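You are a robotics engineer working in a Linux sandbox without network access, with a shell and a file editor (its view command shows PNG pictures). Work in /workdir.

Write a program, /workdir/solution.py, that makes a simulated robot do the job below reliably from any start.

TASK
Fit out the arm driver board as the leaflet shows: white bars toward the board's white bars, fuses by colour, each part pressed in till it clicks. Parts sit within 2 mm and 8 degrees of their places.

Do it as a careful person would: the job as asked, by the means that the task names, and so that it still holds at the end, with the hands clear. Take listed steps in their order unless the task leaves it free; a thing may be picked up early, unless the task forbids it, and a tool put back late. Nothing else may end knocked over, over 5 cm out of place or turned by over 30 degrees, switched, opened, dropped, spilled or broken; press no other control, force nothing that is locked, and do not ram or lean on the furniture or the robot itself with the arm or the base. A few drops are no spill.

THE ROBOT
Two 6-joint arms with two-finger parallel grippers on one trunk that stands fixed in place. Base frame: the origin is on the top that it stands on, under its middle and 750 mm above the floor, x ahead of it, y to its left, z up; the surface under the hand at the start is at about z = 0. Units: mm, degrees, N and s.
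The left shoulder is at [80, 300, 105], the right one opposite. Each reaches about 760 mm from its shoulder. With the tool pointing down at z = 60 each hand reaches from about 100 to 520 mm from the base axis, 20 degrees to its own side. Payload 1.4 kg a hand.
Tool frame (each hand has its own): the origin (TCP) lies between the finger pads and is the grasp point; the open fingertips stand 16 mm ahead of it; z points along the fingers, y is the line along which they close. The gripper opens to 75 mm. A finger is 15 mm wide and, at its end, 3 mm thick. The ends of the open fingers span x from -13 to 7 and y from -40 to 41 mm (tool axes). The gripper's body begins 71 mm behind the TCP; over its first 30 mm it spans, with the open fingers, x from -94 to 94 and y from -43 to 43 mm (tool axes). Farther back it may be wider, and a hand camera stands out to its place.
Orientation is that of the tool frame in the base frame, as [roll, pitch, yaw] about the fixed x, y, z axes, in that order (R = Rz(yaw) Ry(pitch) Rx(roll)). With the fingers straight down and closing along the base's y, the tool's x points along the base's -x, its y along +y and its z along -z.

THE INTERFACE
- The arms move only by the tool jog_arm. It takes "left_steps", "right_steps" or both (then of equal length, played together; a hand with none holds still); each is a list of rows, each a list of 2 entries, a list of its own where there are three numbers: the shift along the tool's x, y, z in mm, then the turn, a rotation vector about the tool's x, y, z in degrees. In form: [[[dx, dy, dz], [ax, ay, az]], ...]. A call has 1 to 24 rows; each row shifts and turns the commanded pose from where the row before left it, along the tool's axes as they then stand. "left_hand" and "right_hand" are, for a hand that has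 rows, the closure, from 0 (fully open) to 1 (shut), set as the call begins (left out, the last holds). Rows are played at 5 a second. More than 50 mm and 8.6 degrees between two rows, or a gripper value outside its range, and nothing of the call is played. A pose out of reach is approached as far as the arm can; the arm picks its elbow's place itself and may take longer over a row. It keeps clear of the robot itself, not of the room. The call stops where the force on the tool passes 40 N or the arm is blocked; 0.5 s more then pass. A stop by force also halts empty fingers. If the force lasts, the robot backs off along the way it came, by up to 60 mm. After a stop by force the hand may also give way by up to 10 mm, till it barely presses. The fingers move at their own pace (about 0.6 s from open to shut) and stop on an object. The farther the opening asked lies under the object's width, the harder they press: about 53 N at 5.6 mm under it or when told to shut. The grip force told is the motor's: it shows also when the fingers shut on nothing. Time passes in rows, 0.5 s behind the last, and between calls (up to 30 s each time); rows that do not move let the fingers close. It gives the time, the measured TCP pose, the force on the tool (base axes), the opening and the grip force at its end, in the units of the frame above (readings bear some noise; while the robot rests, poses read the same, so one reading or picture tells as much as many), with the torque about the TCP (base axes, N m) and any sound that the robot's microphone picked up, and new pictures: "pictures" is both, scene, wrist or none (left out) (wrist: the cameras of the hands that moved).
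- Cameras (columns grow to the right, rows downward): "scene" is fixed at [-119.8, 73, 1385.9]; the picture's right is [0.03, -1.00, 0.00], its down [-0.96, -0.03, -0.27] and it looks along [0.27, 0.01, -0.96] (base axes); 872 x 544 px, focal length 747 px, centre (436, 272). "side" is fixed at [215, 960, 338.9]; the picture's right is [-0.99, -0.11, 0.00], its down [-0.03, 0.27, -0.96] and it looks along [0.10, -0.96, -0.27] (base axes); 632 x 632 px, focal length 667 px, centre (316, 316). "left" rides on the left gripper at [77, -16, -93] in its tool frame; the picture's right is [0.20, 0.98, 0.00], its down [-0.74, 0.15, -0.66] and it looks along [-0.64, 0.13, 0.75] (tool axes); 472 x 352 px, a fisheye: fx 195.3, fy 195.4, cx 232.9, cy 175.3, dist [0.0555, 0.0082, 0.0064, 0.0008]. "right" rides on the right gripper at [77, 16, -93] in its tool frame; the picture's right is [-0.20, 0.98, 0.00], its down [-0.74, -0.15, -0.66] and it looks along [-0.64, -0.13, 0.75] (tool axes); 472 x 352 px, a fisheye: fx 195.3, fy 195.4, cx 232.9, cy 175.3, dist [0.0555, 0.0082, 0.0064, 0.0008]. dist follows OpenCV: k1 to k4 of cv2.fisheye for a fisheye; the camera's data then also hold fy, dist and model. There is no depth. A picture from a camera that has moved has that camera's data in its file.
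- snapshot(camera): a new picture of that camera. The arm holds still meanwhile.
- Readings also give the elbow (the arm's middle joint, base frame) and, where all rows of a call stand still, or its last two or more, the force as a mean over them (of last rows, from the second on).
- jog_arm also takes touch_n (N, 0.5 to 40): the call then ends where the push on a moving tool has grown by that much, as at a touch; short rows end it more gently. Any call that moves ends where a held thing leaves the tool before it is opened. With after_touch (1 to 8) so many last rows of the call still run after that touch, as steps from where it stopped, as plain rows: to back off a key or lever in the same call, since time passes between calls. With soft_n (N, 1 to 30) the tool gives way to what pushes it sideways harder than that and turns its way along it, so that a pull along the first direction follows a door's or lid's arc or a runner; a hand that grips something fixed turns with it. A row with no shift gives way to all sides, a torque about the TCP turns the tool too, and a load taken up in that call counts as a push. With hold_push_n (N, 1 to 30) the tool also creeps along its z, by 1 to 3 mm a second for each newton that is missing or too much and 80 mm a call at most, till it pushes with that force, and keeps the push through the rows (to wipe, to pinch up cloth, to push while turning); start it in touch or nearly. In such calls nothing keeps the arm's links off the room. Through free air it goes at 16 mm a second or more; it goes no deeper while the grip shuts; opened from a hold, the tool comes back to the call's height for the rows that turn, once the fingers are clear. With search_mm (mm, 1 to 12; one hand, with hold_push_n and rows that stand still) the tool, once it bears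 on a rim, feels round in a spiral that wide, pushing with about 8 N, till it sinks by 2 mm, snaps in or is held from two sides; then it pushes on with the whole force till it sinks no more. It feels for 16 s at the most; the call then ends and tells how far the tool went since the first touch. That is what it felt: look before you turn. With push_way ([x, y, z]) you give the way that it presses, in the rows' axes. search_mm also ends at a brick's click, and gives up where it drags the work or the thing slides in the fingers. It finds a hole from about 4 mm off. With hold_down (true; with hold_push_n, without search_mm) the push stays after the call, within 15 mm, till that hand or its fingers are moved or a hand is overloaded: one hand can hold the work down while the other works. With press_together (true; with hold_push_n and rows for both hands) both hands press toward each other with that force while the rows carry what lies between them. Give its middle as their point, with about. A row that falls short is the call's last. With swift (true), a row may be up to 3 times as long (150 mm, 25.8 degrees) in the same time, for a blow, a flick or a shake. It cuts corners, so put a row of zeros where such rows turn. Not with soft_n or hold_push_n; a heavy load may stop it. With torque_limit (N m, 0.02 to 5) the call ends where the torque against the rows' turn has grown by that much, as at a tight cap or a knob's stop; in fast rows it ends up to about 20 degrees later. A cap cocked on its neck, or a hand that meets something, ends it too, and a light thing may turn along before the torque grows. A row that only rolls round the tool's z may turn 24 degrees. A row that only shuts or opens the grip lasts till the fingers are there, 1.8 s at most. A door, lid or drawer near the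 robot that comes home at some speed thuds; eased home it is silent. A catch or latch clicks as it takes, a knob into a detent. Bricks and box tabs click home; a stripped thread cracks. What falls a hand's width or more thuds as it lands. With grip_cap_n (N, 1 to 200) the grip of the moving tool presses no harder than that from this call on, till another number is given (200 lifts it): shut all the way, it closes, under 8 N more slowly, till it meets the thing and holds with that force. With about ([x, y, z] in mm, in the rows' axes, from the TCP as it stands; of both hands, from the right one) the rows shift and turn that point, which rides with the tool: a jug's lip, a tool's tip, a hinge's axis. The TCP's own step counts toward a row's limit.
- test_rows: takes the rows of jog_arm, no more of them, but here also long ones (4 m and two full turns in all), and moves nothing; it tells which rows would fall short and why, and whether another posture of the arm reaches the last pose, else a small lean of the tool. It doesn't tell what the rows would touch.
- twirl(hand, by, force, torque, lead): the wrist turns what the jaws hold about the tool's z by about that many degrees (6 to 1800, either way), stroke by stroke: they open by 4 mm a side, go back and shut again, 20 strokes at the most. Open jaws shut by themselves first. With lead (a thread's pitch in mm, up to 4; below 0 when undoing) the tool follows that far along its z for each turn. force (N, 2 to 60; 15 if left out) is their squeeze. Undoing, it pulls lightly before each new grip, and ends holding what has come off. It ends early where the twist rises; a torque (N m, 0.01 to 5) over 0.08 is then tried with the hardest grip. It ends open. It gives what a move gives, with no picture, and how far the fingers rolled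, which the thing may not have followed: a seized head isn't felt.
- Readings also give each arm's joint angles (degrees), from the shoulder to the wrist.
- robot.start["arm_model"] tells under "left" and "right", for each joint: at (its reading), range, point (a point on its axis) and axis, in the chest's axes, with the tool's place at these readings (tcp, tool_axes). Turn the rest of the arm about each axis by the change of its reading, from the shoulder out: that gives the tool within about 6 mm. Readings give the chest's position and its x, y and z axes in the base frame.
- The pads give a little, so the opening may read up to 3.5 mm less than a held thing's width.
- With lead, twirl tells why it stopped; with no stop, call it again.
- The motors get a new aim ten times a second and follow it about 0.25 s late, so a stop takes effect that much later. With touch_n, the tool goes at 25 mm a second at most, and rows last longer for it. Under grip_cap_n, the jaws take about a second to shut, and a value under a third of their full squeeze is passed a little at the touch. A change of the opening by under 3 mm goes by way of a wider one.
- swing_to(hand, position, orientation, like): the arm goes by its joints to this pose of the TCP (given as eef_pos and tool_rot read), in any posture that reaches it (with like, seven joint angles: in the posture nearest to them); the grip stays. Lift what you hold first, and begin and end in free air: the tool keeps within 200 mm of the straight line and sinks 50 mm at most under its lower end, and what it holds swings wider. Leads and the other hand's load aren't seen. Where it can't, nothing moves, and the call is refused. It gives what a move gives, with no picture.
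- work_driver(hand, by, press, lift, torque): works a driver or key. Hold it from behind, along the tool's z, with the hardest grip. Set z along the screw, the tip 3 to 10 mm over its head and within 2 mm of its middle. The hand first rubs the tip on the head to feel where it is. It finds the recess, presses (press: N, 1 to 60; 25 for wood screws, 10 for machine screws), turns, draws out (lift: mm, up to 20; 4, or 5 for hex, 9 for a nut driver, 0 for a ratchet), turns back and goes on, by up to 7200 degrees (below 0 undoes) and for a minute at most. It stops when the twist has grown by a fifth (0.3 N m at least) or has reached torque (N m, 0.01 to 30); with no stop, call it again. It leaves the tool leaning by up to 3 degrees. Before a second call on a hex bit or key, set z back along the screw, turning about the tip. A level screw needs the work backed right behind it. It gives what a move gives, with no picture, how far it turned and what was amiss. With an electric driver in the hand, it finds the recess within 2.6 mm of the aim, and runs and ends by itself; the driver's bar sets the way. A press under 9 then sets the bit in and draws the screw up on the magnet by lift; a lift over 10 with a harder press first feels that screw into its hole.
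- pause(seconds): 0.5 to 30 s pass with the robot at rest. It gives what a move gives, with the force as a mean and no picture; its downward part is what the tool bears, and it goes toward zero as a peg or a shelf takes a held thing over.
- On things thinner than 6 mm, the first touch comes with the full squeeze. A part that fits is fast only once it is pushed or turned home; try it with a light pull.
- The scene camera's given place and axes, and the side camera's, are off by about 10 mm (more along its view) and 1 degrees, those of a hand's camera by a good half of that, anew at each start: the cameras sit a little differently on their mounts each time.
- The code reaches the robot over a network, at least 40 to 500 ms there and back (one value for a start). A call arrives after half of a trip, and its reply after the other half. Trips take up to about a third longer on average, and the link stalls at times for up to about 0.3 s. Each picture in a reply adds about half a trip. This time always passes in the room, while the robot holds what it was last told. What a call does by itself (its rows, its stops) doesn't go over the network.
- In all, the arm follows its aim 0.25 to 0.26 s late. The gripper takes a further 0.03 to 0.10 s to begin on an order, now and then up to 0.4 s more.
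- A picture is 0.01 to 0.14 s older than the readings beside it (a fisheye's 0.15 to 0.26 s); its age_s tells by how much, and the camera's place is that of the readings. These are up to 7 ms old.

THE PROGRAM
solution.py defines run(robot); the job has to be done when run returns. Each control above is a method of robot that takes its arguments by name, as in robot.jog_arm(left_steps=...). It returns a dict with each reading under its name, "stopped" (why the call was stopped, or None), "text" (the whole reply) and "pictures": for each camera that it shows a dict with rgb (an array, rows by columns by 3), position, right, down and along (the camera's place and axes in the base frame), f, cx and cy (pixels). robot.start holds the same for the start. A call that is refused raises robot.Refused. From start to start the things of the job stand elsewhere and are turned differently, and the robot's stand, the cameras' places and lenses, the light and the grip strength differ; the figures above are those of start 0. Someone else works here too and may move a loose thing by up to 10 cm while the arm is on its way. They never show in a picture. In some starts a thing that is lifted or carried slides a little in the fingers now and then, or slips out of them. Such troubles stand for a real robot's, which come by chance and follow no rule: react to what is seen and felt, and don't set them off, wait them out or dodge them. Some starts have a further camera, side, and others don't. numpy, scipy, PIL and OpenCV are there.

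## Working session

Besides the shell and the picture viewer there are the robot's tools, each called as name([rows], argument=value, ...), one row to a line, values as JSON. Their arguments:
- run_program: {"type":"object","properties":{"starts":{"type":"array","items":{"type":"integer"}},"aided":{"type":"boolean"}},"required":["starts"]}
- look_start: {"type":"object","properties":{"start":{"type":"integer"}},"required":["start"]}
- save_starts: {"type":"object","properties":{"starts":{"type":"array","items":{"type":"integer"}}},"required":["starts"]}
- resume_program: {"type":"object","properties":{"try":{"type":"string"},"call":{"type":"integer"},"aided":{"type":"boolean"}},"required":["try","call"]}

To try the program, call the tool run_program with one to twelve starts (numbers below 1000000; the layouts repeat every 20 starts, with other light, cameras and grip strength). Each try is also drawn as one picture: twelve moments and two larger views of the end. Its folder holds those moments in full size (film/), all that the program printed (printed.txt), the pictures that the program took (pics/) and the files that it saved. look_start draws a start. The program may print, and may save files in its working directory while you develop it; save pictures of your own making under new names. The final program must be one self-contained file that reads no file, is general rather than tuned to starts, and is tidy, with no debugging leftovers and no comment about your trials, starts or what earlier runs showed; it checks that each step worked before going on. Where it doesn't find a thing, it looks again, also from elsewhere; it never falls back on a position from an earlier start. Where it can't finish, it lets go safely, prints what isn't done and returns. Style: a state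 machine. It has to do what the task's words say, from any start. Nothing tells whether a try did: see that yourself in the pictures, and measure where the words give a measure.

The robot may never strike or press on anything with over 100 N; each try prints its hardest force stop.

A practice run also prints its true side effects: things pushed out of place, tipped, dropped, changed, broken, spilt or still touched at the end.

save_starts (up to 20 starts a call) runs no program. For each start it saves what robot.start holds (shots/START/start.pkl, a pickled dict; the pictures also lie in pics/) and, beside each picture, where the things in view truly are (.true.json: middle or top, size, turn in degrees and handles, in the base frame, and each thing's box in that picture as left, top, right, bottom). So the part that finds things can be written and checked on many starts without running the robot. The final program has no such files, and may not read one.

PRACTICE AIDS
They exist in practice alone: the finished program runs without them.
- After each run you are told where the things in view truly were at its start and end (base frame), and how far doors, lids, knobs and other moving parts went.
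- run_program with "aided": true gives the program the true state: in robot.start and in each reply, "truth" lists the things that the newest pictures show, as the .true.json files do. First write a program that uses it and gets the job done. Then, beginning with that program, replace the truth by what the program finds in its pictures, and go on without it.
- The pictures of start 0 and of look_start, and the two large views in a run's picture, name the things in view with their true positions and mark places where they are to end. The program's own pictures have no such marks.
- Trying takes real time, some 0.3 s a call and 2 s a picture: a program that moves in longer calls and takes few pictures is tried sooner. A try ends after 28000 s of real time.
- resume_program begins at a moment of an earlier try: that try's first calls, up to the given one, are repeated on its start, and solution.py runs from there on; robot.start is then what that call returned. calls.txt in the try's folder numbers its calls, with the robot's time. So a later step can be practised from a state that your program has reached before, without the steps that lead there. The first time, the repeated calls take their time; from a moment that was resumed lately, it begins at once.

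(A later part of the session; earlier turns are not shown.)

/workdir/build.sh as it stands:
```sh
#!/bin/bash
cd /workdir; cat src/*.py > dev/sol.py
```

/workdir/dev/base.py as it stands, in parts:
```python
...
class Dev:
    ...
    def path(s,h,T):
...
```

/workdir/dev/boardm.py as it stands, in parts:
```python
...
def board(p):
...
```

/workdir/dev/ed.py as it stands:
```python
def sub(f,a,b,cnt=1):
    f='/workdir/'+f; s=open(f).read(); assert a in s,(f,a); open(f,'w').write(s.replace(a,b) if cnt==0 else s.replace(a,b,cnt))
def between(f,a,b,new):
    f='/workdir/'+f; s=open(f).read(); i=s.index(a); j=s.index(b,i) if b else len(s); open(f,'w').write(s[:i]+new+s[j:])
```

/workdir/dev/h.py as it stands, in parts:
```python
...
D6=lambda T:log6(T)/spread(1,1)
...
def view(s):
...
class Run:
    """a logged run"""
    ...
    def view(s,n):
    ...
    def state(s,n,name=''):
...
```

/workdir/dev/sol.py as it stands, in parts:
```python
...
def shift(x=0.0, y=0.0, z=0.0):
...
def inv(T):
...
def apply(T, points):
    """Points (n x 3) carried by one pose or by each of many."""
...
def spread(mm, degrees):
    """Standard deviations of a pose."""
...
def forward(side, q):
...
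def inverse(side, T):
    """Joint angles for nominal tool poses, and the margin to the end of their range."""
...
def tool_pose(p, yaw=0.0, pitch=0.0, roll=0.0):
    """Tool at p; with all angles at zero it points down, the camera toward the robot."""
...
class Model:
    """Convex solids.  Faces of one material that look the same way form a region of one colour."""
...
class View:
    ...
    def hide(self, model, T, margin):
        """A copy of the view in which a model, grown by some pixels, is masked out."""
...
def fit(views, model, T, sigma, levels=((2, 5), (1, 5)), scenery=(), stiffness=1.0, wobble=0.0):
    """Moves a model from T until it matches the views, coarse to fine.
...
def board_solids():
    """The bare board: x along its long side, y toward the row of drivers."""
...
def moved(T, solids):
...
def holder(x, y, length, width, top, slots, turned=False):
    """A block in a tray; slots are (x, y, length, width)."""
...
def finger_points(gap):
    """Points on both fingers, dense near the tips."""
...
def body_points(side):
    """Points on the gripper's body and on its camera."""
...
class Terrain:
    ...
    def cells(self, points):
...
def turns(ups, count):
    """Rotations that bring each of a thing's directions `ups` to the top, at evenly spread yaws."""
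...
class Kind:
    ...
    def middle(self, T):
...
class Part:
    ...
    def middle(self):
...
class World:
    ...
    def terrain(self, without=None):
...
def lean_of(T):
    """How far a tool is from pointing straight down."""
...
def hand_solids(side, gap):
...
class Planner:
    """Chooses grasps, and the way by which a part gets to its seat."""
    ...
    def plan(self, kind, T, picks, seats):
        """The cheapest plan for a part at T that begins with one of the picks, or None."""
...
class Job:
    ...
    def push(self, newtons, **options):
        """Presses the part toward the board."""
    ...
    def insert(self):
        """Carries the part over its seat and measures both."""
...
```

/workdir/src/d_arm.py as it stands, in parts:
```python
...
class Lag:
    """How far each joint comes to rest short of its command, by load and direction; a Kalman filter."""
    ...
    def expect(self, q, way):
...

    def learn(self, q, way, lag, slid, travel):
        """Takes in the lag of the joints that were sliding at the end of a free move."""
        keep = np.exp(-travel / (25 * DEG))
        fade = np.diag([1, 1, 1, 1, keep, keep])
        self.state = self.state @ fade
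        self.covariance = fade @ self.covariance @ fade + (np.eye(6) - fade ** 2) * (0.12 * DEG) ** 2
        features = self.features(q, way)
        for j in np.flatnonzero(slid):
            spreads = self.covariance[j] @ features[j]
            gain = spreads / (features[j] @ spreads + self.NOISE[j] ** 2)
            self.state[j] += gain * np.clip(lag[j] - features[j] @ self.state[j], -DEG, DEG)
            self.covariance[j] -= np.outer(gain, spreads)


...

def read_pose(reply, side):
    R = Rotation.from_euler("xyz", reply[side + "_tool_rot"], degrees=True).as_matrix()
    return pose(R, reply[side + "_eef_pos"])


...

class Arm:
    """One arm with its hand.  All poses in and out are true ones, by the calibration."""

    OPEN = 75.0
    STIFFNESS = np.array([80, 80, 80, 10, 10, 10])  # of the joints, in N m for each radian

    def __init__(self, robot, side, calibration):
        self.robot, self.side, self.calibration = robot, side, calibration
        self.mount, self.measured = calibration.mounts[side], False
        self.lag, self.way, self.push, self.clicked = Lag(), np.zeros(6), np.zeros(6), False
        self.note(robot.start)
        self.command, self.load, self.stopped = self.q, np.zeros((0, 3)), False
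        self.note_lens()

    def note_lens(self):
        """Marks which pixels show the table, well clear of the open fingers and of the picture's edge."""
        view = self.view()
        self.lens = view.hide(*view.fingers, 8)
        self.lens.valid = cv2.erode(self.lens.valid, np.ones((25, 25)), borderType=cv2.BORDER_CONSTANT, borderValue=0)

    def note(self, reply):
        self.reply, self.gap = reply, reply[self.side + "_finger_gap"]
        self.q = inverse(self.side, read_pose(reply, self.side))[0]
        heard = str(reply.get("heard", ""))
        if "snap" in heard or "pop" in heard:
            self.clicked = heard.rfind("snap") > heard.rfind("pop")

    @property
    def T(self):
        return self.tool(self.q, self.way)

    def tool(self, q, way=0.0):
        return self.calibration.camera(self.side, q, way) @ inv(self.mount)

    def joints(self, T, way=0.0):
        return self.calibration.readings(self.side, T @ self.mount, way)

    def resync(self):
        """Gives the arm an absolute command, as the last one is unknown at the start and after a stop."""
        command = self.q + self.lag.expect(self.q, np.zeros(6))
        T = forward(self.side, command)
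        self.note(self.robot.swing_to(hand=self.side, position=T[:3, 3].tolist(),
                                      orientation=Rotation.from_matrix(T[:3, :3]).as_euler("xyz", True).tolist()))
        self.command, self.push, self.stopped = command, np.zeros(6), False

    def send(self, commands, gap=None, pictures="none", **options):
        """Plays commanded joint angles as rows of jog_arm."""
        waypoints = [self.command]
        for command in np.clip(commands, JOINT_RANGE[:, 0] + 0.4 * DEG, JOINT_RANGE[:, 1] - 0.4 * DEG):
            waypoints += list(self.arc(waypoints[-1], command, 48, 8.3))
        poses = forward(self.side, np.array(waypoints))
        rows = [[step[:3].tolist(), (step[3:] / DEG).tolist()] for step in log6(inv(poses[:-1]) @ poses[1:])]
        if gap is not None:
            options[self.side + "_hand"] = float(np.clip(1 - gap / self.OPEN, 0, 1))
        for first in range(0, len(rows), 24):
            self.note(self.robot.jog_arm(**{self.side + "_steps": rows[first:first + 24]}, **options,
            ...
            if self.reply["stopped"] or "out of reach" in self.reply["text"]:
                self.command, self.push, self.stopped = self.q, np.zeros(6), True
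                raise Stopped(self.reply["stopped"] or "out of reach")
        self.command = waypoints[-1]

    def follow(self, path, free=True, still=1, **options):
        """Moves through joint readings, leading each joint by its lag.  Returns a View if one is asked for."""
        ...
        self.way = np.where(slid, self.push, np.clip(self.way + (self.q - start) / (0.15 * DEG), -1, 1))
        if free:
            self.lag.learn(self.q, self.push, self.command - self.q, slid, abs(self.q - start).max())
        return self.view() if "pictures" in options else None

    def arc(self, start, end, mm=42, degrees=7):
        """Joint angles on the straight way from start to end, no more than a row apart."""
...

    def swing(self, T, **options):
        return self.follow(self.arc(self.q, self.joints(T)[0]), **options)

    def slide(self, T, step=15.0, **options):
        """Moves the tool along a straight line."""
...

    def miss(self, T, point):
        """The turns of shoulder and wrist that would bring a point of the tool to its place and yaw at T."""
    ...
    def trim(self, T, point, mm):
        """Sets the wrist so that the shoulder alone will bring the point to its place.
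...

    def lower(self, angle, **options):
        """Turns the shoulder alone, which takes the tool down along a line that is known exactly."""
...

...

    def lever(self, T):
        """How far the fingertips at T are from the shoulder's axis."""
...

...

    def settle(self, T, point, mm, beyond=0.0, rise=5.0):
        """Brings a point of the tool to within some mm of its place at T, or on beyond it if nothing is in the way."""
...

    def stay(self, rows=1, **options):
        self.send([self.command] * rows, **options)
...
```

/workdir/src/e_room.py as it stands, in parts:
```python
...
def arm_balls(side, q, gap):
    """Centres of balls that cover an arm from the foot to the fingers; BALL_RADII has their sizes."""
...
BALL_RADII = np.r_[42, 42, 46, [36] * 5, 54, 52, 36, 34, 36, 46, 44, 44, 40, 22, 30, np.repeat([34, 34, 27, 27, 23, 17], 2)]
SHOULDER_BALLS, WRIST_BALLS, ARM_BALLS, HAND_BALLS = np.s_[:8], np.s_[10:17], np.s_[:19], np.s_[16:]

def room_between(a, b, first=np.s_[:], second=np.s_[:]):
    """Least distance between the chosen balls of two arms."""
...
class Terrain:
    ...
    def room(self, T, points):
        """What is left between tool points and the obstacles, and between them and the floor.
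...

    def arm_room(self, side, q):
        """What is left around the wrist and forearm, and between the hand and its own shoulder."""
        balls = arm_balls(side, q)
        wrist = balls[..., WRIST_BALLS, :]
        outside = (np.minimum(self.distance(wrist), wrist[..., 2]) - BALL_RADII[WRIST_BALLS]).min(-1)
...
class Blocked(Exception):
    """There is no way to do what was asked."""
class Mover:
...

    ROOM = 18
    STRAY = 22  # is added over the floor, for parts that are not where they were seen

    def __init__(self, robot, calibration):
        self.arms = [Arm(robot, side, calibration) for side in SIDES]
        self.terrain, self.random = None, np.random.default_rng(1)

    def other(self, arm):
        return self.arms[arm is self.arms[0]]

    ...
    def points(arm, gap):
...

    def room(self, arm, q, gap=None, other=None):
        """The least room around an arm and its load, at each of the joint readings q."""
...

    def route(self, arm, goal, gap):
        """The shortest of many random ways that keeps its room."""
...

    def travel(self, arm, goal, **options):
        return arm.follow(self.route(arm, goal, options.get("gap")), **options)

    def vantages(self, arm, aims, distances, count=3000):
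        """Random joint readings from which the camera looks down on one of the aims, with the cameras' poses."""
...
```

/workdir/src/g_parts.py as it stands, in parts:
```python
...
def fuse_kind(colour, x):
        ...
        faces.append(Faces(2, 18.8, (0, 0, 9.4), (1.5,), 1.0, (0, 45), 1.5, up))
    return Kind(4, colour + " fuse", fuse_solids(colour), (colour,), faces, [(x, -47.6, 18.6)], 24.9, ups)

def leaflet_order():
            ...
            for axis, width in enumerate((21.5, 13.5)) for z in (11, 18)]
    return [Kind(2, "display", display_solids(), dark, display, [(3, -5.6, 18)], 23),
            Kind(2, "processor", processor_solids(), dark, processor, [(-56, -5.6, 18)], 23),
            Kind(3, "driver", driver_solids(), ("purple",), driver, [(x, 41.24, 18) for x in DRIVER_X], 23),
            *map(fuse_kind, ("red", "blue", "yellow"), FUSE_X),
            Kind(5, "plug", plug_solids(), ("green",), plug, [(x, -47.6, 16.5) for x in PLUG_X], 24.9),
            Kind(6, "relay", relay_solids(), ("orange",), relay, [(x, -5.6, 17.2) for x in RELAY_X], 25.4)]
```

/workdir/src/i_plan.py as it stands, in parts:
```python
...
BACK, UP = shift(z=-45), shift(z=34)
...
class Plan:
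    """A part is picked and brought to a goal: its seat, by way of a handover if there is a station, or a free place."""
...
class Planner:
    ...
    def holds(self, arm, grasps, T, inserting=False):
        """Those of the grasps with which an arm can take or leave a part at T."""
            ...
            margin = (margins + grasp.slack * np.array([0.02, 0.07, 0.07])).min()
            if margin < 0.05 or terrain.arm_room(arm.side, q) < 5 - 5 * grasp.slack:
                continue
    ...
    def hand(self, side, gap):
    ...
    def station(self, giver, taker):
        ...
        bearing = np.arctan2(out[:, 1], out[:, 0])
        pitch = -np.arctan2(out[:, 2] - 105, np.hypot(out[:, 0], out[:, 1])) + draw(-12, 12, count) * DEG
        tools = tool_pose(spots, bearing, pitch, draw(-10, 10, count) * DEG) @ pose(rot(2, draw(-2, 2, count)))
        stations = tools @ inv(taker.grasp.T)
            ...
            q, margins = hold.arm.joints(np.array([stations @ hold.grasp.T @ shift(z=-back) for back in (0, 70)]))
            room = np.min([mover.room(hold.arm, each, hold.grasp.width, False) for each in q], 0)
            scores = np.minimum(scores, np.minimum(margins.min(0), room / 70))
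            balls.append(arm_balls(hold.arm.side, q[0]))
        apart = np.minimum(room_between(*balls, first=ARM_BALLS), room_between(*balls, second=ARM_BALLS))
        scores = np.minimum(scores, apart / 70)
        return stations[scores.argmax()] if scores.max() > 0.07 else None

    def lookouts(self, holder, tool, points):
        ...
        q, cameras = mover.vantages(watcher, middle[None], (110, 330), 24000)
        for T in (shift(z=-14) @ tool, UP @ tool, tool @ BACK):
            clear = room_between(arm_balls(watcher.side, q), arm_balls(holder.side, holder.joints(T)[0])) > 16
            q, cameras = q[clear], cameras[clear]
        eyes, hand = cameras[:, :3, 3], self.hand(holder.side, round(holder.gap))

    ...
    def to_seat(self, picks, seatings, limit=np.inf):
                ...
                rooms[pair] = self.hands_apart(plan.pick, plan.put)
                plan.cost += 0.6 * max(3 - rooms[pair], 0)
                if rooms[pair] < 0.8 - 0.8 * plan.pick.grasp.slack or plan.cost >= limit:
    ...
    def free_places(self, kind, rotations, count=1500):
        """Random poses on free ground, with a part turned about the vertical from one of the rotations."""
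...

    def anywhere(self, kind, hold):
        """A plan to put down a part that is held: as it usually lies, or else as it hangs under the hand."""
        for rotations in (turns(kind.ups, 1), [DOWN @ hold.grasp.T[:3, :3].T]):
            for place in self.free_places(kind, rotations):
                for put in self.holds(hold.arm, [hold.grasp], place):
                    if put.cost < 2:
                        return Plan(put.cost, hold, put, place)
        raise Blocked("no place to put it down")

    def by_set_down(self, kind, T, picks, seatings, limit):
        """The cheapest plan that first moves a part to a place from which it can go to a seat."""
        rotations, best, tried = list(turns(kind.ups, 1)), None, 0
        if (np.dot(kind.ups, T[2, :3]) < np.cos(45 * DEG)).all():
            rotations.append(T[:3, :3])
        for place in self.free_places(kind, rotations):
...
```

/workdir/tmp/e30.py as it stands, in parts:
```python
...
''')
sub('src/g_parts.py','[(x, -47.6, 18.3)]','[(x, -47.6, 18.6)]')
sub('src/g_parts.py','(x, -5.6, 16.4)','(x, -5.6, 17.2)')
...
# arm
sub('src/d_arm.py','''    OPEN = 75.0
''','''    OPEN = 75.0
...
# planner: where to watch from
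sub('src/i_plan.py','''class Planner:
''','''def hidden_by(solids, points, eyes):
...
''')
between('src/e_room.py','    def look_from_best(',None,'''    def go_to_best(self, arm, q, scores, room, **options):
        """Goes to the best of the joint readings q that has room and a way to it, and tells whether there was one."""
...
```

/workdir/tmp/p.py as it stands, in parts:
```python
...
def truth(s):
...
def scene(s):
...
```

```bash
cd /workdir && export OMP_NUM_THREADS=1 OPENBLAS_NUM_THREADS=1 && ./build.sh && python3 tmp/a1.py 021_start1 021_start4 021_start6 021_start8 021_start12; grep -h " seated\| board d\| watch " runs/021_start12/dev.txt | tail -24 | cut -c1-110
```

```text
021_start1 95 ['l'] room 10 20 26 own 137 F18
021_start1 101 ['l'] room -12 15 24 own 140 F6
  fine: own [47. 73. 79. 80. 82. 84.] arm balls [-10.  11.  12.  14.  18.  19.  20.  23.  24.  25.  26.  27.]
021_start4 70 ['l'] room 6 15 5 own 139 F3
021_start4 78 ['l'] room 11 24 10 own 140 F3
021_start4 147 ['r'] room -4 25 15 own 138 F5
021_start4 156 ['r'] room -3 23 15 own 153 F7
021_start4 161 ['l'] room -13 23 15 own 149 F7
  fine: own [14. 21. 26. 28. 36. 38.] arm balls [-13.  -8.  -6.  -5.  -4.  -3.  -2.   0.   1.   5.   6.   7.]
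021_start6 85 ['r'] room 7 21 29 own 122 F7
021_start6 89 ['r'] room 7 13 15 own 73 F6
021_start6 99 ['l'] room -7 15 26 own 108 F7
021_start6 104 ['r'] room 12 9 15 own 122 F5
  fine: own [ 3.  5.  6.  8.  9. 11.] arm balls [-7. -6. -1.  0.  1.  2.  3.  5.  6.  7.  8. 10.]
021_start8 103 ['l'] room -6 23 28 own 125 F2
021_start8 545 ['r'] room -15 21 15 own 117 F7
021_start8 550 ['l'] room -20 19 15 own 110 F8
  fine: own [18. 19. 27. 29. 30. 34.] arm balls [-20. -14.  -9.  -5.  -4.  -3.  -2.  -1.  -0.   1.   2.   3.]
021_start12 388 ['r'] room 420 8 15 own -5 F3
021_start12 504 ['r'] room 10 9 15 own 106 F7
  fine: own [-7. -6.  5.  8.  9. 10.] arm balls [-9. -7. -5. -4. -3. -2. -1. -0.  1.  2.  3.  4.]
   551 board d[-0.99 -0.58 -0.72 -0.43  0.1   0.29] ag 0.67 ex 6904
   553 board d[ 0.81  0.09  1.25  0.04 -0.08 -0.42] ag 0.56 ex 3038
   554 watch d[-0.18  1.54 -0.88  0.46 -0.01  0.21] ag 0.74 ex 6844
   562 board d[-1.5  -0.11 -1.55  0.15  0.14  0.49] ag 0.68 ex 7026
   563 watch d[ 1.53  1.59  0.22  0.22 -0.37 -0.36] ag 0.77 ex 9322
   563 seated d[-0.35 -0.46  2.24 -1.34 -0.05  0.79] ag 0.69 ex 192
   573 board d[ 1.12 -0.18  0.08 -0.76 -1.2  -0.75] ag 0.67 ex 6801
   575 board d[-2.29 -0.22  0.39 -0.1   0.37  0.68] ag 0.51 ex 3208
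   576 watch d[ 0.73 -0.1  -0.82  1.04  0.35 -0.46] ag 0.62 ex 3933
   583 board d[ 1.07 -0.82 -0.38 -0.17 -0.04 -0.25] ag 0.54 ex 2930
   584 watch d[-0.35  0.77 -0.43  1.14  0.71  0.03] ag 0.60 ex 3902
   584 seated d[-0.05 -0.9   1.   -1.37 -0.55 -2.16] ag 0.83 ex 648
   595 board d[ 0.17 -0.38  0.85 -0.52 -0.88  0.1 ] ag 0.67 ex 5552
   598 board d[ 0.25 -0.46  0.58 -0.29  0.26 -0.09] ag 0.62 ex 3814
   599 watch d[-1.18  0.09 -2.62  0.38  0.36  0.35] ag 0.62 ex 2271
   605 board d[ 1.82 -0.86 -0.78 -0.48 -0.32 -0.  ] ag 0.67 ex 4806
   606 watch d[-3.48  0.89 -1.65  1.05  0.74  0.43] ag 0.67 ex 3525
   606 seated d[ 0.6  -0.22  0.24 -0.77 -0.49  0.51] ag 0.81 ex 663
   632 board d[ 0.19  0.11  0.9  -0.05  0.15 -0.02] ag 0.77 ex 6382
   635 board d[-0.04  0.92 -0.27  0.08 -0.11 -0.27] ag 0.74 ex 5832
   636 watch d[ 1.76 -1.15  0.07 -1.16 -0.76  0.  ] ag 0.65 ex 3262
   643 board d[-1.33 -1.5   0.09 -0.24  0.33  0.6 ] ag 0.77 ex 7385
   644 watch d[ 2.5   0.41 -0.22 -0.82 -0.83 -0.54] ag 0.69 ex 5660
   644 seated d[-0.17 -0.35  0.13 -0.21 -0.18 -0.92] ag 0.85 ex 590
```

```bash
cd /workdir && export OMP_NUM_THREADS=1 OPENBLAS_NUM_THREADS=1 && cat > tmp/b1.py <<'E'
import sys; sys.path.insert(0,'dev')
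from h import *
out=[]
for s in sys.argv[1:]:
    R=Run(s)
    for n,tag,kind,T,exp in R.F:
        if tag!='seated': continue
        job=R.state(n,'align'); W=job.world; seat=job.plan.seat; K=job.kind; arm=job.holder
        solids=board_solids()
        for st in W.seats:
            if st.taken: solids+=[(":".join([ink,st.kind.name,*rest]),c) for m,c in moved(st.T,st.kind.solids) for ink,*rest in [m.split(":")] if c[:,2].max()>26]
        near=[x for x in solids if np.linalg.norm((x[1].mean(0)-seat.T[:3,3])[:2])<50 and np.ptp(x[1][:,0])<100]
        far=[x for x in solids if not any(x is y for y in near)]
        Mn,Mf=Model(moved(inv(seat.T),near)),Model(far)
        for m in (n-1,n):
            if m not in R.VN: continue
            v=R.view(m); own=v.side==arm.side
            if not own and m==n-1: continue
            B0=[f[3] for f in R.F if f[0]==m and f[1] in('board','watch')]
            if not B0: continue
            B=B0[0]; 
            if not own:
                o=R.VN[n-1]; v=v.hide(*v.fingers,4).hide(Model(hand_solids(o['side'],o['gap'])),o['tool'],5)
            bare=v.hide(*v.fingers,4).hide(K.model,B@seat.T,4)
            f=fit([bare],Mn,B@seat.T,spread(1.0,0.3),((1,5),),[(Mf,B)],stiffness=3); B2=f.T@inv(seat.T)
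            r=[]
            for b in (B,B2):
                g=fit([v],K.model,b@seat.T,spread((2,2,0.3),0.5),((2,3),(1,6)),[v.fingers,(W.board.model,b)],stiffness=2); r.append(D6(inv(b@seat.T)@g.T)[:3])
            print(s[4:],m,'own' if own else 'wat',K.name[:4],'local',D6(inv(B@seat.T)@f.T)[:3],'glob',r[0],'loc',r[1]); out.append((own,*r[0],*r[1]))
out=np.array(out)
for o in (1,0): print(np.sqrt((out[out[:,0]==o,1:]**2).mean(0)))
E
python3 tmp/b1.py 021_start8 021_start12 021_start4 021_start6 | tail -32
```

```text
start12 605 own plug local [-0.6   0.07 -0.71] glob [0.15 0.19 0.18] loc [0.09 0.18 0.36]
start12 606 wat plug local [ 0.26 -0.11  0.03] glob [ 0.15 -0.32  1.16] loc [ 0.02 -0.36  1.1 ]
start12 643 own rela local [-0.43 -0.09  0.74] glob [-1.19  0.11  1.41] loc [-1.14  0.11  1.08]
start12 644 wat rela local [ 0.32 -0.04  0.27] glob [ 0.08 -0.62  0.67] loc [ 0.11 -0.7   0.82]
start4 113 own disp local [ 0.57 -0.13 -0.58] glob [-2.45 -0.39  0.32] loc [-2.7  -0.3   0.38]
start4 114 wat disp local [-2.01 -0.68  1.08] glob [-0.48  0.43  0.3 ] loc [-0.27  0.43  0.23]
start4 203 own proc local [ 0.29 -0.03  0.67] glob [1.52 0.3  1.46] loc [1.55 0.21 1.25]
start4 204 wat proc local [-0.84 -0.07  2.05] glob [1.11 0.07 0.14] loc [-0.92  0.18 -0.06]
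start4 229 own driv local [-0.29 -0.49  1.53] glob [-1.06 -0.71  0.97] loc [-0.91 -0.99  0.68]
start4 230 wat driv local [-0.31  1.19  1.05] glob [-1.1   1.68  1.07] loc [-1.8   0.86  0.68]
start4 274 own driv local [-0.3  -0.35 -1.34] glob [-0.95  0.16  1.23] loc [-0.42 -0.    1.46]
start4 275 wat driv local [ 0.08  0.04 -0.06] glob [-0.49 -0.52 -0.13] loc [-0.42 -0.57 -0.1 ]
start4 302 own driv local [-0.28 -0.02 -0.03] glob [-0.14 -0.16 -0.06] loc [ 0.21 -0.06 -0.06]
start4 303 wat driv local [ 0.07  0.15 -0.27] glob [-0.83 -0.34  0.35] loc [-0.77 -0.36  0.44]
start4 372 own driv local [-0.92  0.15  1.43] glob [-0.72 -0.03  0.55] loc [-0.54 -0.05  0.29]
start4 373 wat driv local [-0.27  0.15  0.47] glob [-0.11 -0.25 -0.41] loc [ 0.03 -0.55 -0.51]
start4 433 own red  local [-0.02 -0.24  0.23] glob [ 0.53 -0.53  0.06] loc [ 0.44 -0.45  0.05]
start4 434 wat red  local [0.38 0.3  0.81] glob [ 0.11 -0.64 -0.03] loc [ 0.11 -0.53 -0.05]
start6 67 own disp local [ 0.04  0.19 -0.25] glob [ 0.23 -0.05 -0.3 ] loc [ 0.2  -0.03 -0.21]
start6 68 wat disp local [-0.07 -0.77 -0.41] glob [ 0.57  0.2  -0.47] loc [ 0.54  0.7  -0.33]
start6 125 own proc local [ 0.22 -0.06 -0.16] glob [-1.03 -0.13  0.85] loc [-1.13  0.03  0.83]
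start6 126 wat proc local [ 0.08 -0.14  0.55] glob [ 0.59 -0.92  0.42] loc [ 0.64 -1.17  0.23]
start6 152 own driv local [ 0.07 -0.35  1.47] glob [0.02 0.51 0.35] loc [0.02 0.51 0.12]
start6 153 wat driv local [ 0.12  0.34 -0.75] glob [-1.1   0.24 -0.41] loc [-0.38 -0.05  0.04]
start6 191 own driv local [-0.08 -0.34  0.44] glob [-0.59 -1.09 -0.14] loc [-0.48 -0.97 -0.29]
start6 192 wat driv local [ 0.23 -0.71 -0.8 ] glob [-0.65  1.02  0.92] loc [-0.72  0.91  1.08]
start6 212 own driv local [ 0.07 -0.28 -0.  ] glob [0.55 0.6  0.12] loc [0.42 0.9  0.16]
start6 213 wat driv local [-0.16 -0.94 -0.47] glob [ 0.07 -0.39  0.36] loc [0.06 0.19 0.42]
start6 261 own driv local [ 0.1  -0.21  0.87] glob [ 0.02 -0.04  0.49] loc [-0.12 -0.16  0.15]
start6 262 wat driv local [-0.47 -0.29  0.11] glob [-1.52 -0.29  0.15] loc [-1.12 -0.1   0.12]
[0.98 0.62 0.59 0.99 0.69 0.57]
[1.17 0.55 0.56 1.24 0.56 0.53]
```

```bash
cd /workdir && cp -r src /tmp/src_021 && PYTHONPATH=dev python3 - <<'E'
from ed import *
f='src/d_arm.py'
sub(f,'''    def learn(self, q, way, lag, slid, travel):''','''    def idle(self, q):
        """The lag at which a joint is farthest from slipping either way."""
        return (self.expect(q, np.ones(6)) + self.expect(q, -np.ones(6))) / 2

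    def learn(self, q, way, lag, slid, travel):''')
sub(f,'''class Arm:
    """One arm''','''class Ear:
    """Tells whether a part has clicked home and not popped out again."""

    def __init__(self):
        self.clicked = False

    def listen(self, reply):
        heard = str(reply.get("heard", ""))
        if "snap" in heard or "pop" in heard:
            self.clicked = heard.rfind("snap") > heard.rfind("pop")


class Arm:
    """One arm''')
between(f,'''    def __init__(self, robot, side, calibration):
        self.robot, self.side''','''    def note_lens''','''    def __init__(self, robot, side, calibration, ear):
        self.robot, self.side, self.calibration, self.ear = robot, side, calibration, ear
        self.mount, self.measured = calibration.mounts[side], False
        self.lag, self.way, self.push = Lag(), np.zeros(6), np.zeros(6)
        self.note(robot.start)
        self.command, self.load, self.adrift = self.q, np.zeros((0, 3)), True
        self.note_lens()

''')
between(f,'''        heard = str(reply.get("heard", ""))
        if "snap" in heard or "pop" in heard:
            self.clicked = heard.rfind("snap") > heard.rfind("pop")

    @property''','''    @property''','''        self.ear.listen(reply)

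''')
between(f,'''    def resync(self):''','''    def send''','''    def resync(self):
        """Gives the arm an absolute command, as the last one is unknown at the start and after a stop.

        Where the robot finds no way to do that, the arm stays adrift till the next time.
        """
        command = self.q + self.lag.idle(self.q)
        T = forward(self.side, command)
        try:
            self.note(self.robot.swing_to(hand=self.side, position=T[:3, 3].tolist(),
                                          orientation=Rotation.from_matrix(T[:3, :3]).as_euler("xyz", True).tolist()))
        except self.robot.Refused:
            return
        self.command, self.push, self.adrift = command, np.zeros(6), bool(self.reply["stopped"])

''')
sub(f,'''self.command, self.push, self.stopped = self.q, np.zeros(6), True''','''self.command, self.push, self.adrift = self.q, np.zeros(6), True''')
sub(f,'''        if free:
            self.lag.learn''','''        if free and not self.adrift:
            self.lag.learn''')
between(f,'''    def lower(self, angle, **options):''','''    def lever(self, T):''','''    def give(self, q, point, force):
        """How far each joint gives way when a point of the tool presses with a force."""
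        places = apply(self.tool(q + 1e-3 * np.vstack([np.zeros(6), np.eye(6)]), self.way), [point])[:, 0]
        return (places[1:] - places[0]) @ force / self.STIFFNESS

    def lower(self, angle, point=(0, 0, TIP), force=np.zeros(3), **options):
        """Turns the shoulder alone, which takes the tool along a line that is known exactly, and then presses.

        The other joints idle meanwhile.  For the force they are led by their give, so that the point does not skid.
        """
        q, self.push = self.q + SHOULDER * angle, SHOULDER * np.sign(angle + np.any(force) * 1e-9)
        rest = self.q + self.lag.idle(self.q)
        goal = q + np.where(self.push, self.lag.expect(q, self.push), self.lag.idle(q))
        commands = [*ramp(self.command, rest, 1.5), *ramp(rest, goal, 1), goal]
        if np.any(force):
            loaded = goal + self.give(q, point, force)
            commands += [*ramp(goal, loaded, 0.7), *[loaded] * (1 + int(np.linalg.norm(force) / 6))]
        self.send(commands, **options)
        self.way[1] = self.push[1]
        return self.view() if "pictures" in options else None

    def press_on(self, point, force):
        """Adds to the force with which the tool presses."""
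        loaded = self.command + self.give(self.q, point, force)
        self.send([*ramp(self.command, loaded, 0.7), *[loaded] * 5])

''')
between(f,'''    def settle(self''','''    def stay(self''','''    def settle(self, T, point, mm, newtons=0.0):
        """From a halt over T, brings a point of the tool to within some mm of its place, and there presses down."""
        self.trim(T, point, mm)
        for _ in range(3):
            self.lower(self.miss(T, point)[1], point, np.array([0, 0, -newtons]))
            if abs(self.miss(T, point)[1]) * self.lever(T) < 1.2 or newtons:
                break

''')
sub(f,'''def read_pose(reply, side):''','''def ramp(start, end, degrees):
    """Joint angles that lead from start to end in steps of about so many degrees, twelve at the most."""
    return np.linspace(start, end, 2 + min(int(abs(end - start).max() / (degrees * DEG)), 11))[1:]


def read_pose(reply, side):''')
between(f,'''    def swing(self, T''','''    def slide(self''','')

f='src/e_room.py'
between(f,'''    def arm_room(self, side, q):''','''        wrist = balls''','''    def arm_room(self, balls):
        """What is left around an arm's wrist and forearm, and between its hand and its own shoulder."""
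''')
sub(f,'''SHOULDER_BALLS, WRIST_BALLS, ARM_BALLS, HAND_BALLS = np.s_[:8], np.s_[10:17], np.s_[:19], np.s_[16:]''','''SHOULDER_BALLS, WRIST_BALLS, HAND_BALLS = np.s_[:8], np.s_[10:17], np.s_[16:]
LINK_BALLS, ARM_BALLS = np.s_[:16], np.s_[:19]''')
between(f,'''    ROOM = 18''','''    def other(self''','''    ROOM = 18
    STRAY = 22  # is added over the floor, for parts that are not where they were seen
    SHY = 8     # is added between the arms

    def __init__(self, robot, calibration):
        self.ear, self.terrain, self.random = Ear(), None, np.random.default_rng(1)
        self.arms = [Arm(robot, side, calibration, self.ear) for side in SIDES]

''')
between(f,'''    def room(self, arm, q, gap=None, other=None):''','''    def route(self''','''    def room(self, arm, q, gap=None, alone=False):
        """The least room around an arm and its load, at each of the joint readings q."""
        if len(q) > 100:
            return np.concatenate([self.room(arm, half, gap, alone) for half in np.array_split(q, 2)])
        gap, other = arm.gap if gap is None else gap, self.other(arm)
        beside, above = self.terrain.room(arm.tool(q), np.vstack([self.points(arm, gap), arm.load]))
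        balls = arm_balls(arm.side, q, max(gap, arm.gap))
        rooms = [beside, above - self.STRAY, self.terrain.arm_room(balls)]
        if not alone:
            rooms.append(room_between(balls, arm_balls(other.side, other.q, other.gap)) - self.SHY)
        return np.min(rooms, 0)

    def ease(self, arm):
        """Takes an arm that is in a tight spot a little way toward where it has more room."""
        now = self.room(arm, arm.q[None])[0]
        steps = self.random.normal(size=(400, 6)) * self.random.uniform(1, 6, (400, 1)) * DEG
        steps = steps[inverse(arm.side, forward(arm.side, arm.q + steps))[1] > 0.03]
        if now < self.ROOM and len(steps):
            rooms = np.array([self.room(arm, arm.q + share * steps) for share in (0.15, 0.4, 0.7, 1)])
            gains = (np.minimum(rooms, self.ROOM + 10).mean(0) - now) * (rooms.min(0) > now - 0.5)
            if gains.max() > 1:
                arm.follow(arm.arc(arm.q, arm.q + steps[gains.argmax()], 15), free=False)

''')
sub(f,'''    def travel(self, arm, goal, **options):
''','''    def travel(self, arm, goal, **options):
        if arm.adrift:
            arm.resync()
''')
f='src/i_plan.py'
sub(f,'''terrain.arm_room(arm.side, q) < 5 - 5 * grasp.slack''','''terrain.arm_room(arm_balls(arm.side, q, grasp.width + 9)) < 6 - 4 * grasp.slack''')
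sub(f,'''pitch = -np.arctan2(out[:, 2] - 105, np.hypot(out[:, 0], out[:, 1])) + draw(-12, 12, count) * DEG
        tools = tool_pose(spots, bearing, pitch, draw(-10, 10, count) * DEG)''','''pitch = -np.arctan2(out[:, 2] - 105, np.hypot(out[:, 0], out[:, 1]) - 20) + draw(-5, 5, count) * DEG
        tools = tool_pose(spots, bearing, pitch, draw(-5, 5, count) * DEG)''')
sub(f,'''mover.room(hold.arm, each, hold.grasp.width, False)''','''mover.room(hold.arm, each, hold.grasp.width, True)''')
sub(f,'''            balls.append(arm_balls(hold.arm.side, q[0]))
        apart = np.minimum(room_between(*balls, first=ARM_BALLS), room_between(*balls, second=ARM_BALLS))
        scores = np.minimum(scores, apart / 70)
''','''            balls.append(arm_balls(hold.arm.side, q[0], hold.grasp.width + 9))
        for a, b in (balls, balls[::-1]):
            scores = np.min([scores, room_between(a, b, ARM_BALLS) / 70, (room_between(a, b, LINK_BALLS) - 18) / 70], 0)
''')
sub(f,'''        for T in (shift(z=-14) @ tool, UP @ tool, tool @ BACK):
            clear = room_between(arm_balls(watcher.side, q), arm_balls(holder.side, holder.joints(T)[0])) > 16
            q, cameras = q[clear], cameras[clear]
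''','''        low = holder.joints(tool)[0]
        pressing = low + holder.give(low, (0, 0, TIP), np.array([0, 0, -40]))
        for posture in (pressing, low, *holder.joints(np.array([UP @ tool, tool @ BACK]))[0]):
            balls = arm_balls(holder.side, posture, holder.gap + 7)
            clear = np.concatenate([room_between(arm_balls(watcher.side, batch, watcher.gap), balls)
                                    for batch in np.array_split(q, 10)]) > 20 + mover.SHY
            q, cameras = q[clear], cameras[clear]
''')
sub(f,'''plan.cost += 0.6 * max(3 - rooms[pair], 0)''','''plan.cost += max(3 - rooms[pair], 0)''')
between(f,'''    def anywhere(self''','''    def by_set_down''','''    def anywhere(self, kind, hold):
        """A plan to put down a part that is held: as it usually lies, or else as it hangs under the hand.

        If the fingertips would meet the ground first, it is let go just over the ground.
        """
        hanging = [DOWN @ hold.grasp.T[:3, :3].T]
        for rise, rotations in itertools.product((0, 2, 5, 9, 14), (turns(kind.ups, 1), hanging)):
            for place in shift(z=rise) @ self.free_places(kind, rotations)[:150]:
                for put in self.holds(hold.arm, [hold.grasp], place):
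                    if put.cost < 2:
                        return Plan(put.cost, hold, put, place)
        raise Blocked("no place to put it down")

''')
f='src/g_parts.py'
sub(f,'[(x, -47.6, 18.6)]','[(x, -47.6, 19.3)]')
sub(f,'[(3, -5.6, 18)]','[(3, -5.6, 17.4)]')
sub(f,'[(-56, -5.6, 18)]','[(-56, -5.6, 17.4)]')
sub(f,'[(x, 41.24, 18) for','[(x, 41.24, 17.8) for')
sub(f,'[(x, -47.6, 16.5) for','[(x, -47.6, 16.8) for')
E
grep -n "seated" runs/021_*/dev.txt | awk '{print}' | cut -c1-100 | head -3; grep -n -A3 "search\b" runs/021_start8/dev.txt | head -30 | cut -c1-120; grep -h "measure" runs/021_*/dev.txt | awk '{a=$(NF-6);e=$(NF-4);c=$(NF-2); if (a<0.4||c<0.2||e<250) print}' | cut -c1-100 | head -40
```

```text
runs/021_start1/dev.txt:50:   49 seated d[-0.16  0.1  -0.72  0.64  0.84 -0.06] ag 0.68 ex 1343
runs/021_start12/dev.txt:54:   48 seated d[ 0.24 -0.26 -1.12 -0.37  0.97 -0.04] ag 0.82 ex 1276
runs/021_start12/dev.txt:204:   131 seated d[ 0.52  0.14 -0.79 -0.12  0.2  -0.34] ag 0.79 ex 1492
30:[42 180s cpu 56 real 275] search display
31-     relay [ 410.04 -348.     18.38] 225
32-     relay [ 305.6  -255.78   20.15] 196
33-     plug [ 171.38 -159.23   13.75] 230
--
64:[78 343s cpu 100 real 496] search display
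65-     relay [ 411.54 -349.11   18.18] 240
66-     plug [ 170.94 -158.79   13.49] 224
67-     plug [ 481.72 -446.7    14.68] 123
   measure driver [476.49 187.59  19.43] ag 0.31 ex 66 col 0.21 tilt 40
   measure plug [440.45 -41.17  12.  ] ag 0.83 ex 665 col 0.11 tilt 1
   measure blue fuse [439.39  10.04   7.06] ag 0.12 ex -19 col 0.20 tilt 99
   measure driver [251.85 110.34  16.59] ag 0.47 ex 527 col 0.16 tilt 77
   measure red fuse [ 224.79 -221.97    6.54] ag 0.56 ex 346 col 0.03 tilt 87
   measure red fuse [ 225.64 -223.02    6.03] ag 0.57 ex 263 col 0.13 tilt 88
   measure blue fuse [ 221.45 -273.42   -2.14] ag 0.16 ex 86 col -0.27 tilt 82
   measure blue fuse [459.22   2.62   0.89] ag 0.05 ex -11 col -0.18 tilt 90
   measure relay [ 404.25 -194.28   13.14] ag 0.38 ex 427 col 0.80 tilt 64
   measure driver [237.43 -44.84  18.02] ag 0.47 ex 67 col 0.35 tilt 2
   measure processor [194.9   63.2   14.05] ag 0.12 ex -340 col -0.27 tilt 83
   measure driver [328.   152.49   0.07] ag 0.01 ex 266 col 0.15 tilt 6
   measure blue fuse [301.13  67.9    8.7 ] ag 0.12 ex 84 col 0.20 tilt 40
   measure blue fuse [300.31  40.29   5.28] ag 0.45 ex 271 col -0.08 tilt 88
   measure blue fuse [ 257.94 -348.95    4.59] ag 0.67 ex 456 col 0.19 tilt 87
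   measure display [ 447.58 -102.05   17.48] ag 0.02 ex -58 col -0.51 tilt 71
   measure display [ 437.88 -197.78    5.33] ag 0.68 ex 1105 col 0.07 tilt 1
   measure yellow fuse [191.76   0.75   4.29] ag 0.61 ex 498 col 0.15 tilt 86
```

```bash
cd /workdir; export OMP_NUM_THREADS=1 OPENBLAS_NUM_THREADS=1; (python3 tmp/p.py 10 11 12 13 14 > tmp/pa.txt 2>&1 &) ; python3 tmp/p.py 15 16 17 18 19 2>&1 | grep "NONE\|^[0-9]" | cut -c1-150; sleep 20; grep "NONE\|^[0-9]" tmp/pa.txt | cut -c1-150; cat > tmp/n1.py <<'E'
import sys; sys.path.insert(0,'/workdir/tmp')
from p import *
for s in map(int,sys.argv[1:]):
    print(s); 
    for t in truth(s): print('  ',t['name'][:28],t['centre'],t['size'],t['yaw'],t['tilt'])
E
python3 tmp/n1.py 7 0 9| grep -i "^[0-9]\|tray\|fuse\|board\|536\|258"
```

```text
   15 red fu [ 223. -223.] 87 0 NONE 0.2s
15 S1 S2 S0 S1 S1 S1 N H4 H7 S1 S3 S0 S0 7s
16 S0 S1 D3 S1 S2 S1 H4 D8 H7 S0 D2 S1 S0 33s
17 D3 S1 S1 H4 S2 S2 H5 H5 H5 S1 S1 S1 D7 16s
18 S0 D7 D3 S1 S1 D3 H4 H5 H5 S0 S1 S0 S1 20s
19 D3 S3 S1 S2 S3 S1 D7 D10 H5 S1 S1 S0 S1 22s
10 D3 D2 S1 S0 S0 D3 D10 D10 D9 S0 S0 S0 S1 39s
11 D3 S3 S1 D6 S1 D3 D9 H7 H4 D7 S0 S1 S0 31s
12 S1 S1 S1 H4 S1 S1 H5 H6 H5 S1 S0 S0 S0 6s
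13 D2 S2 S1 S1 S1 D3 D7 D7 D7 S0 S0 S1 S2 28s
   14 yellow [ 205. -244.] 131 0 NONE 0.1s
7
   arm driver board [328.0, -250.0, 13.0] [200.0, 150.0, 26.0] -77.0 0
   red fuse [200.0, -483.0, 6.0] [19.0, 5.0, 19.0] 10.0 87
   blue fuse [277.0, -583.0, 6.0] [19.0, 5.0, 19.0] -132.0 87
   yellow fuse [199.0, -411.0, 6.0] [19.0, 5.0, 19.0] 167.0 87
   driver board leaflet [567.0, -236.0, 133.0] [420.0, 193.0, 265.0] -90.0 0
0
   arm driver board [333.0, 114.0, 13.0] [200.0, 150.0, 26.0] 14.0 0
   purple driver module [536.0, 371.0, 14.0] [26.0, 33.0, 28.0] 12.0 0
   red fuse [232.0, -121.0, 6.0] [19.0, 5.0, 19.0] -131.0 87
   blue fuse [235.0, -298.0, 6.0] [19.0, 5.0, 19.0] -1.0 87
   yellow fuse [314.0, -67.0, 6.0] [19.0, 5.0, 19.0] 132.0 87
   modules tray [360.0, 375.0, 21.0] [280.0, 300.0, 41.0] -90.0 0
   fuses and relays tray [360.0, -175.0, 21.0] [280.0, 300.0, 41.0] -90.0 0
9
   arm driver board [318.0, 4.0, 13.0] [200.0, 150.0, 26.0] -96.0 0
   orange relay [258.0, -425.0, 17.0] [23.0, 16.0, 34.0] -6.0 0
   red fuse [252.0, -339.0, 6.0] [19.0, 5.0, 19.0] -17.0 87
   blue fuse [184.0, -367.0, 2.0] [19.0, 5.0, 19.0] -7.0 87
   yellow fuse [223.0, -188.0, 6.0] [19.0, 5.0, 19.0] -178.0 87
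   modules tray [345.0, 300.0, 21.0] [280.0, 300.0, 41.0] -92.0 0
   fuses and relays tray [360.0, -275.0, 21.0] [280.0, 300.0, 41.0] -90.0 0
```

```bash
cd /workdir && export OMP_NUM_THREADS=1 OPENBLAS_NUM_THREADS=1; cat > tmp/n2.py <<'E'
import sys; sys.path.insert(0,'/workdir/tmp')
from p import *
ims=[]
for s,name,x in ((0,'driver',536),(5,'red fuse',0),(5,'driver',287),(7,'blue fuse',0),(7,'yellow fuse',0),(9,'relay',258),(14,'yellow fuse',0),(15,'red fuse',0)):
    W,mv=scene(s); pl=Planner(mv,W)
    p=min([p for p in W.parts if p.kind.name==name],key=lambda p:abs(p.middle[0]-x)); W.parts=[q for q in W.parts if q.kind.step>=p.kind.step]; ter=mv.terrain=W.terrain(p)
    rows=[]
    for arm in mv.arms:
        for g in p.kind.grasps:
            tool=p.T@g.T
            if lean_of(tool)>56*DEG: continue
            (q,*_),m=arm.joints(np.array([tool,tool@BACK,UP@tool]))
            if m.min()<0: continue
            way=shift(z=1.5)@np.array([tool,tool@shift(z=-8),tool@shift(z=-20),shift(z=12)@tool])
            f=ter.room(way,np.vstack([finger_points(g.width+5),finger_points(g.width)])); b=ter.room(way,body_points(arm.side))
            r=(ter.arm_room(arm_balls(arm.side,q,g.width+9)),f[0].min(),b[0].min(),min(f[1].min(),b[1].min()))
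            rows.append((min(r[0]/6-1,*r[1:],m.min()*20-1),arm.side[0],g.width,lean_of(tool)/DEG,m.min(),*r))
    print(s,name,p.middle.round(),len(rows))
    for r in sorted(rows,reverse=True)[:3]: print('    %.1f %s w%.0f lean %.0f margin %.2f arm %.0f fing %.1f body %.1f above %.1f'%r)
    c=ter.cells(p.middle); H=ter.layers[c[0]-70:c[0]+70,c[1]-70:c[1]+70,0]; im=cv2.applyColorMap(np.clip(H*6.,0,255).astype(np.uint8),cv2.COLORMAP_VIRIDIS)
    im=cv2.resize(im,None,fx=2,fy=2,interpolation=0); o=cv2.convexHull(((apply(p.T,p.kind.corners)[:,:2]-p.middle[:2]+70)[:,::-1]*2).astype(np.int32)); cv2.polylines(im,[o],True,(0,0,255)); ims.append(im[::-1,::-1])
cv2.imwrite('tmp/s.png',np.vstack([np.hstack(ims[:4]),np.hstack(ims[4:])]))
E
python3 tmp/n2.py
```

```text
0 driver [536. 371.  14.] 17
    -2.7 l w33 lean 45 margin 0.84 arm 106 fing -2.7 body 1.1 above -0.3
    -2.7 l w33 lean 45 margin 0.84 arm 106 fing -2.7 body 1.0 above -1.7
    -2.7 l w16 lean 45 margin 0.82 arm 106 fing -2.7 body 4.8 above 8.5
5 red fuse [ 206. -288.    6.] 24
    -0.3 r w18 lean 12 margin 0.31 arm 4 fing -0.3 body 37.6 above 0.8
    -1.0 r w19 lean 15 margin 0.36 arm 23 fing -1.0 body 7.9 above 0.1
    -1.0 r w19 lean 15 margin 0.32 arm 18 fing -1.0 body 23.0 above -0.0
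5 driver [287. 304.  18.] 36
    7.2 l w26 lean 0 margin 0.41 arm 53 fing 7.4 body 67.6 above 12.7
    7.2 l w33 lean 0 margin 0.41 arm 105 fing 12.7 body 59.6 above 11.0
    7.2 l w33 lean 0 margin 0.41 arm 104 fing 12.7 body 60.2 above 11.0
7 blue fuse [ 277. -583.    6.] 23
    -1.3 r w19 lean 15 margin 0.22 arm 102 fing -1.3 body 7.9 above 0.1
    -1.3 r w19 lean 15 margin 0.24 arm 106 fing -1.3 body 25.0 above -0.0
    -1.4 r w18 lean 12 margin 0.61 arm 110 fing -1.4 body 51.2 above 0.8
7 yellow fuse [ 199. -411.    2.] 34
    -1.5 r w18 lean 18 margin 0.34 arm 84 fing -1.5 body 28.8 above -1.3
    -1.5 r w18 lean 12 margin 0.47 arm 56 fing -1.5 body 50.3 above -1.3
    -1.5 r w18 lean 12 margin 0.43 arm 40 fing -1.5 body 34.4 above -1.5
9 relay [ 258. -425.   17.] 92
    -1.7 r w22 lean 45 margin 0.33 arm 93 fing -1.7 body 11.8 above 15.5
    -1.8 r w22 lean 30 margin 0.53 arm 92 fing -1.8 body 15.4 above 9.6
    -1.8 r w22 lean 30 margin 0.48 arm 90 fing -1.8 body 26.1 above 20.6
14 yellow fuse [ 205. -244.    8.] 25
    -2.0 r w18 lean 11 margin 0.48 arm -6 fing 0.4 body 66.2 above 8.2
    -2.1 r w18 lean 11 margin 0.48 arm -7 fing 1.2 body 65.2 above 7.3
    -2.2 r w18 lean 26 margin 0.32 arm -7 fing 2.9 body 69.5 above 3.4
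15 red fuse [ 223. -223.    6.] 41
    -0.9 r w19 lean 30 margin 0.16 arm 71 fing -0.9 body 11.1 above 0.1
    -1.2 r w18 lean 18 margin 0.50 arm 26 fing -1.2 body 54.3 above 0.5
    -1.2 r w18 lean 33 margin 0.28 arm 24 fing -1.2 body 9.7 above 0.6
```

View /workdir/tmp/s.png

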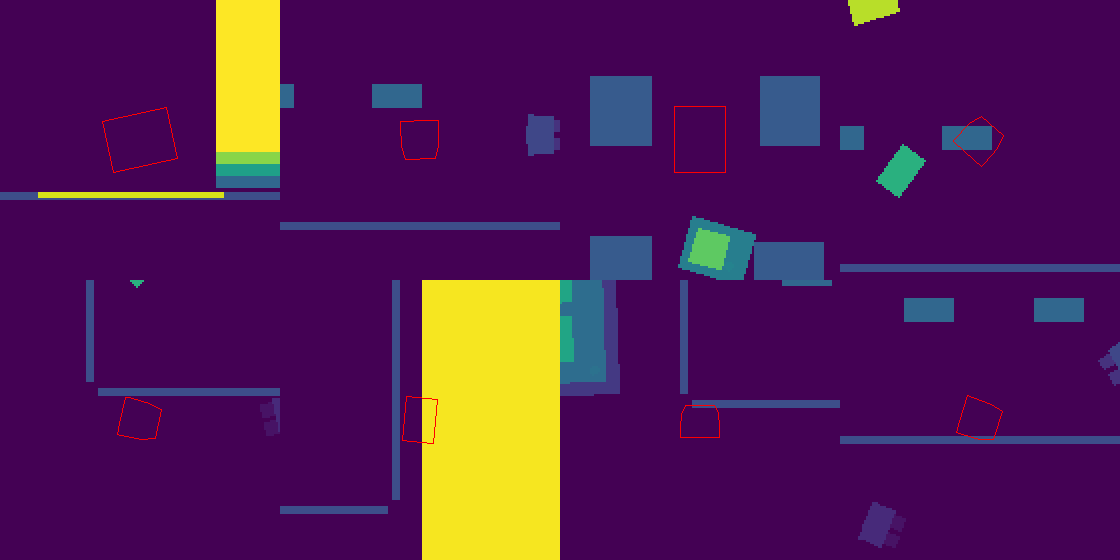

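```bash
cd /workdir && python3 - <<'E'
import cv2,numpy as np
ims=[cv2.imread(f'shots/{s}/pics/000_scene.png') for s in (9,0,7,14)]
cv2.imwrite('tmp/s.png',np.vstack([np.hstack(ims[:2]),np.hstack(ims[2:])]))
E
```

```text
(no output)
```

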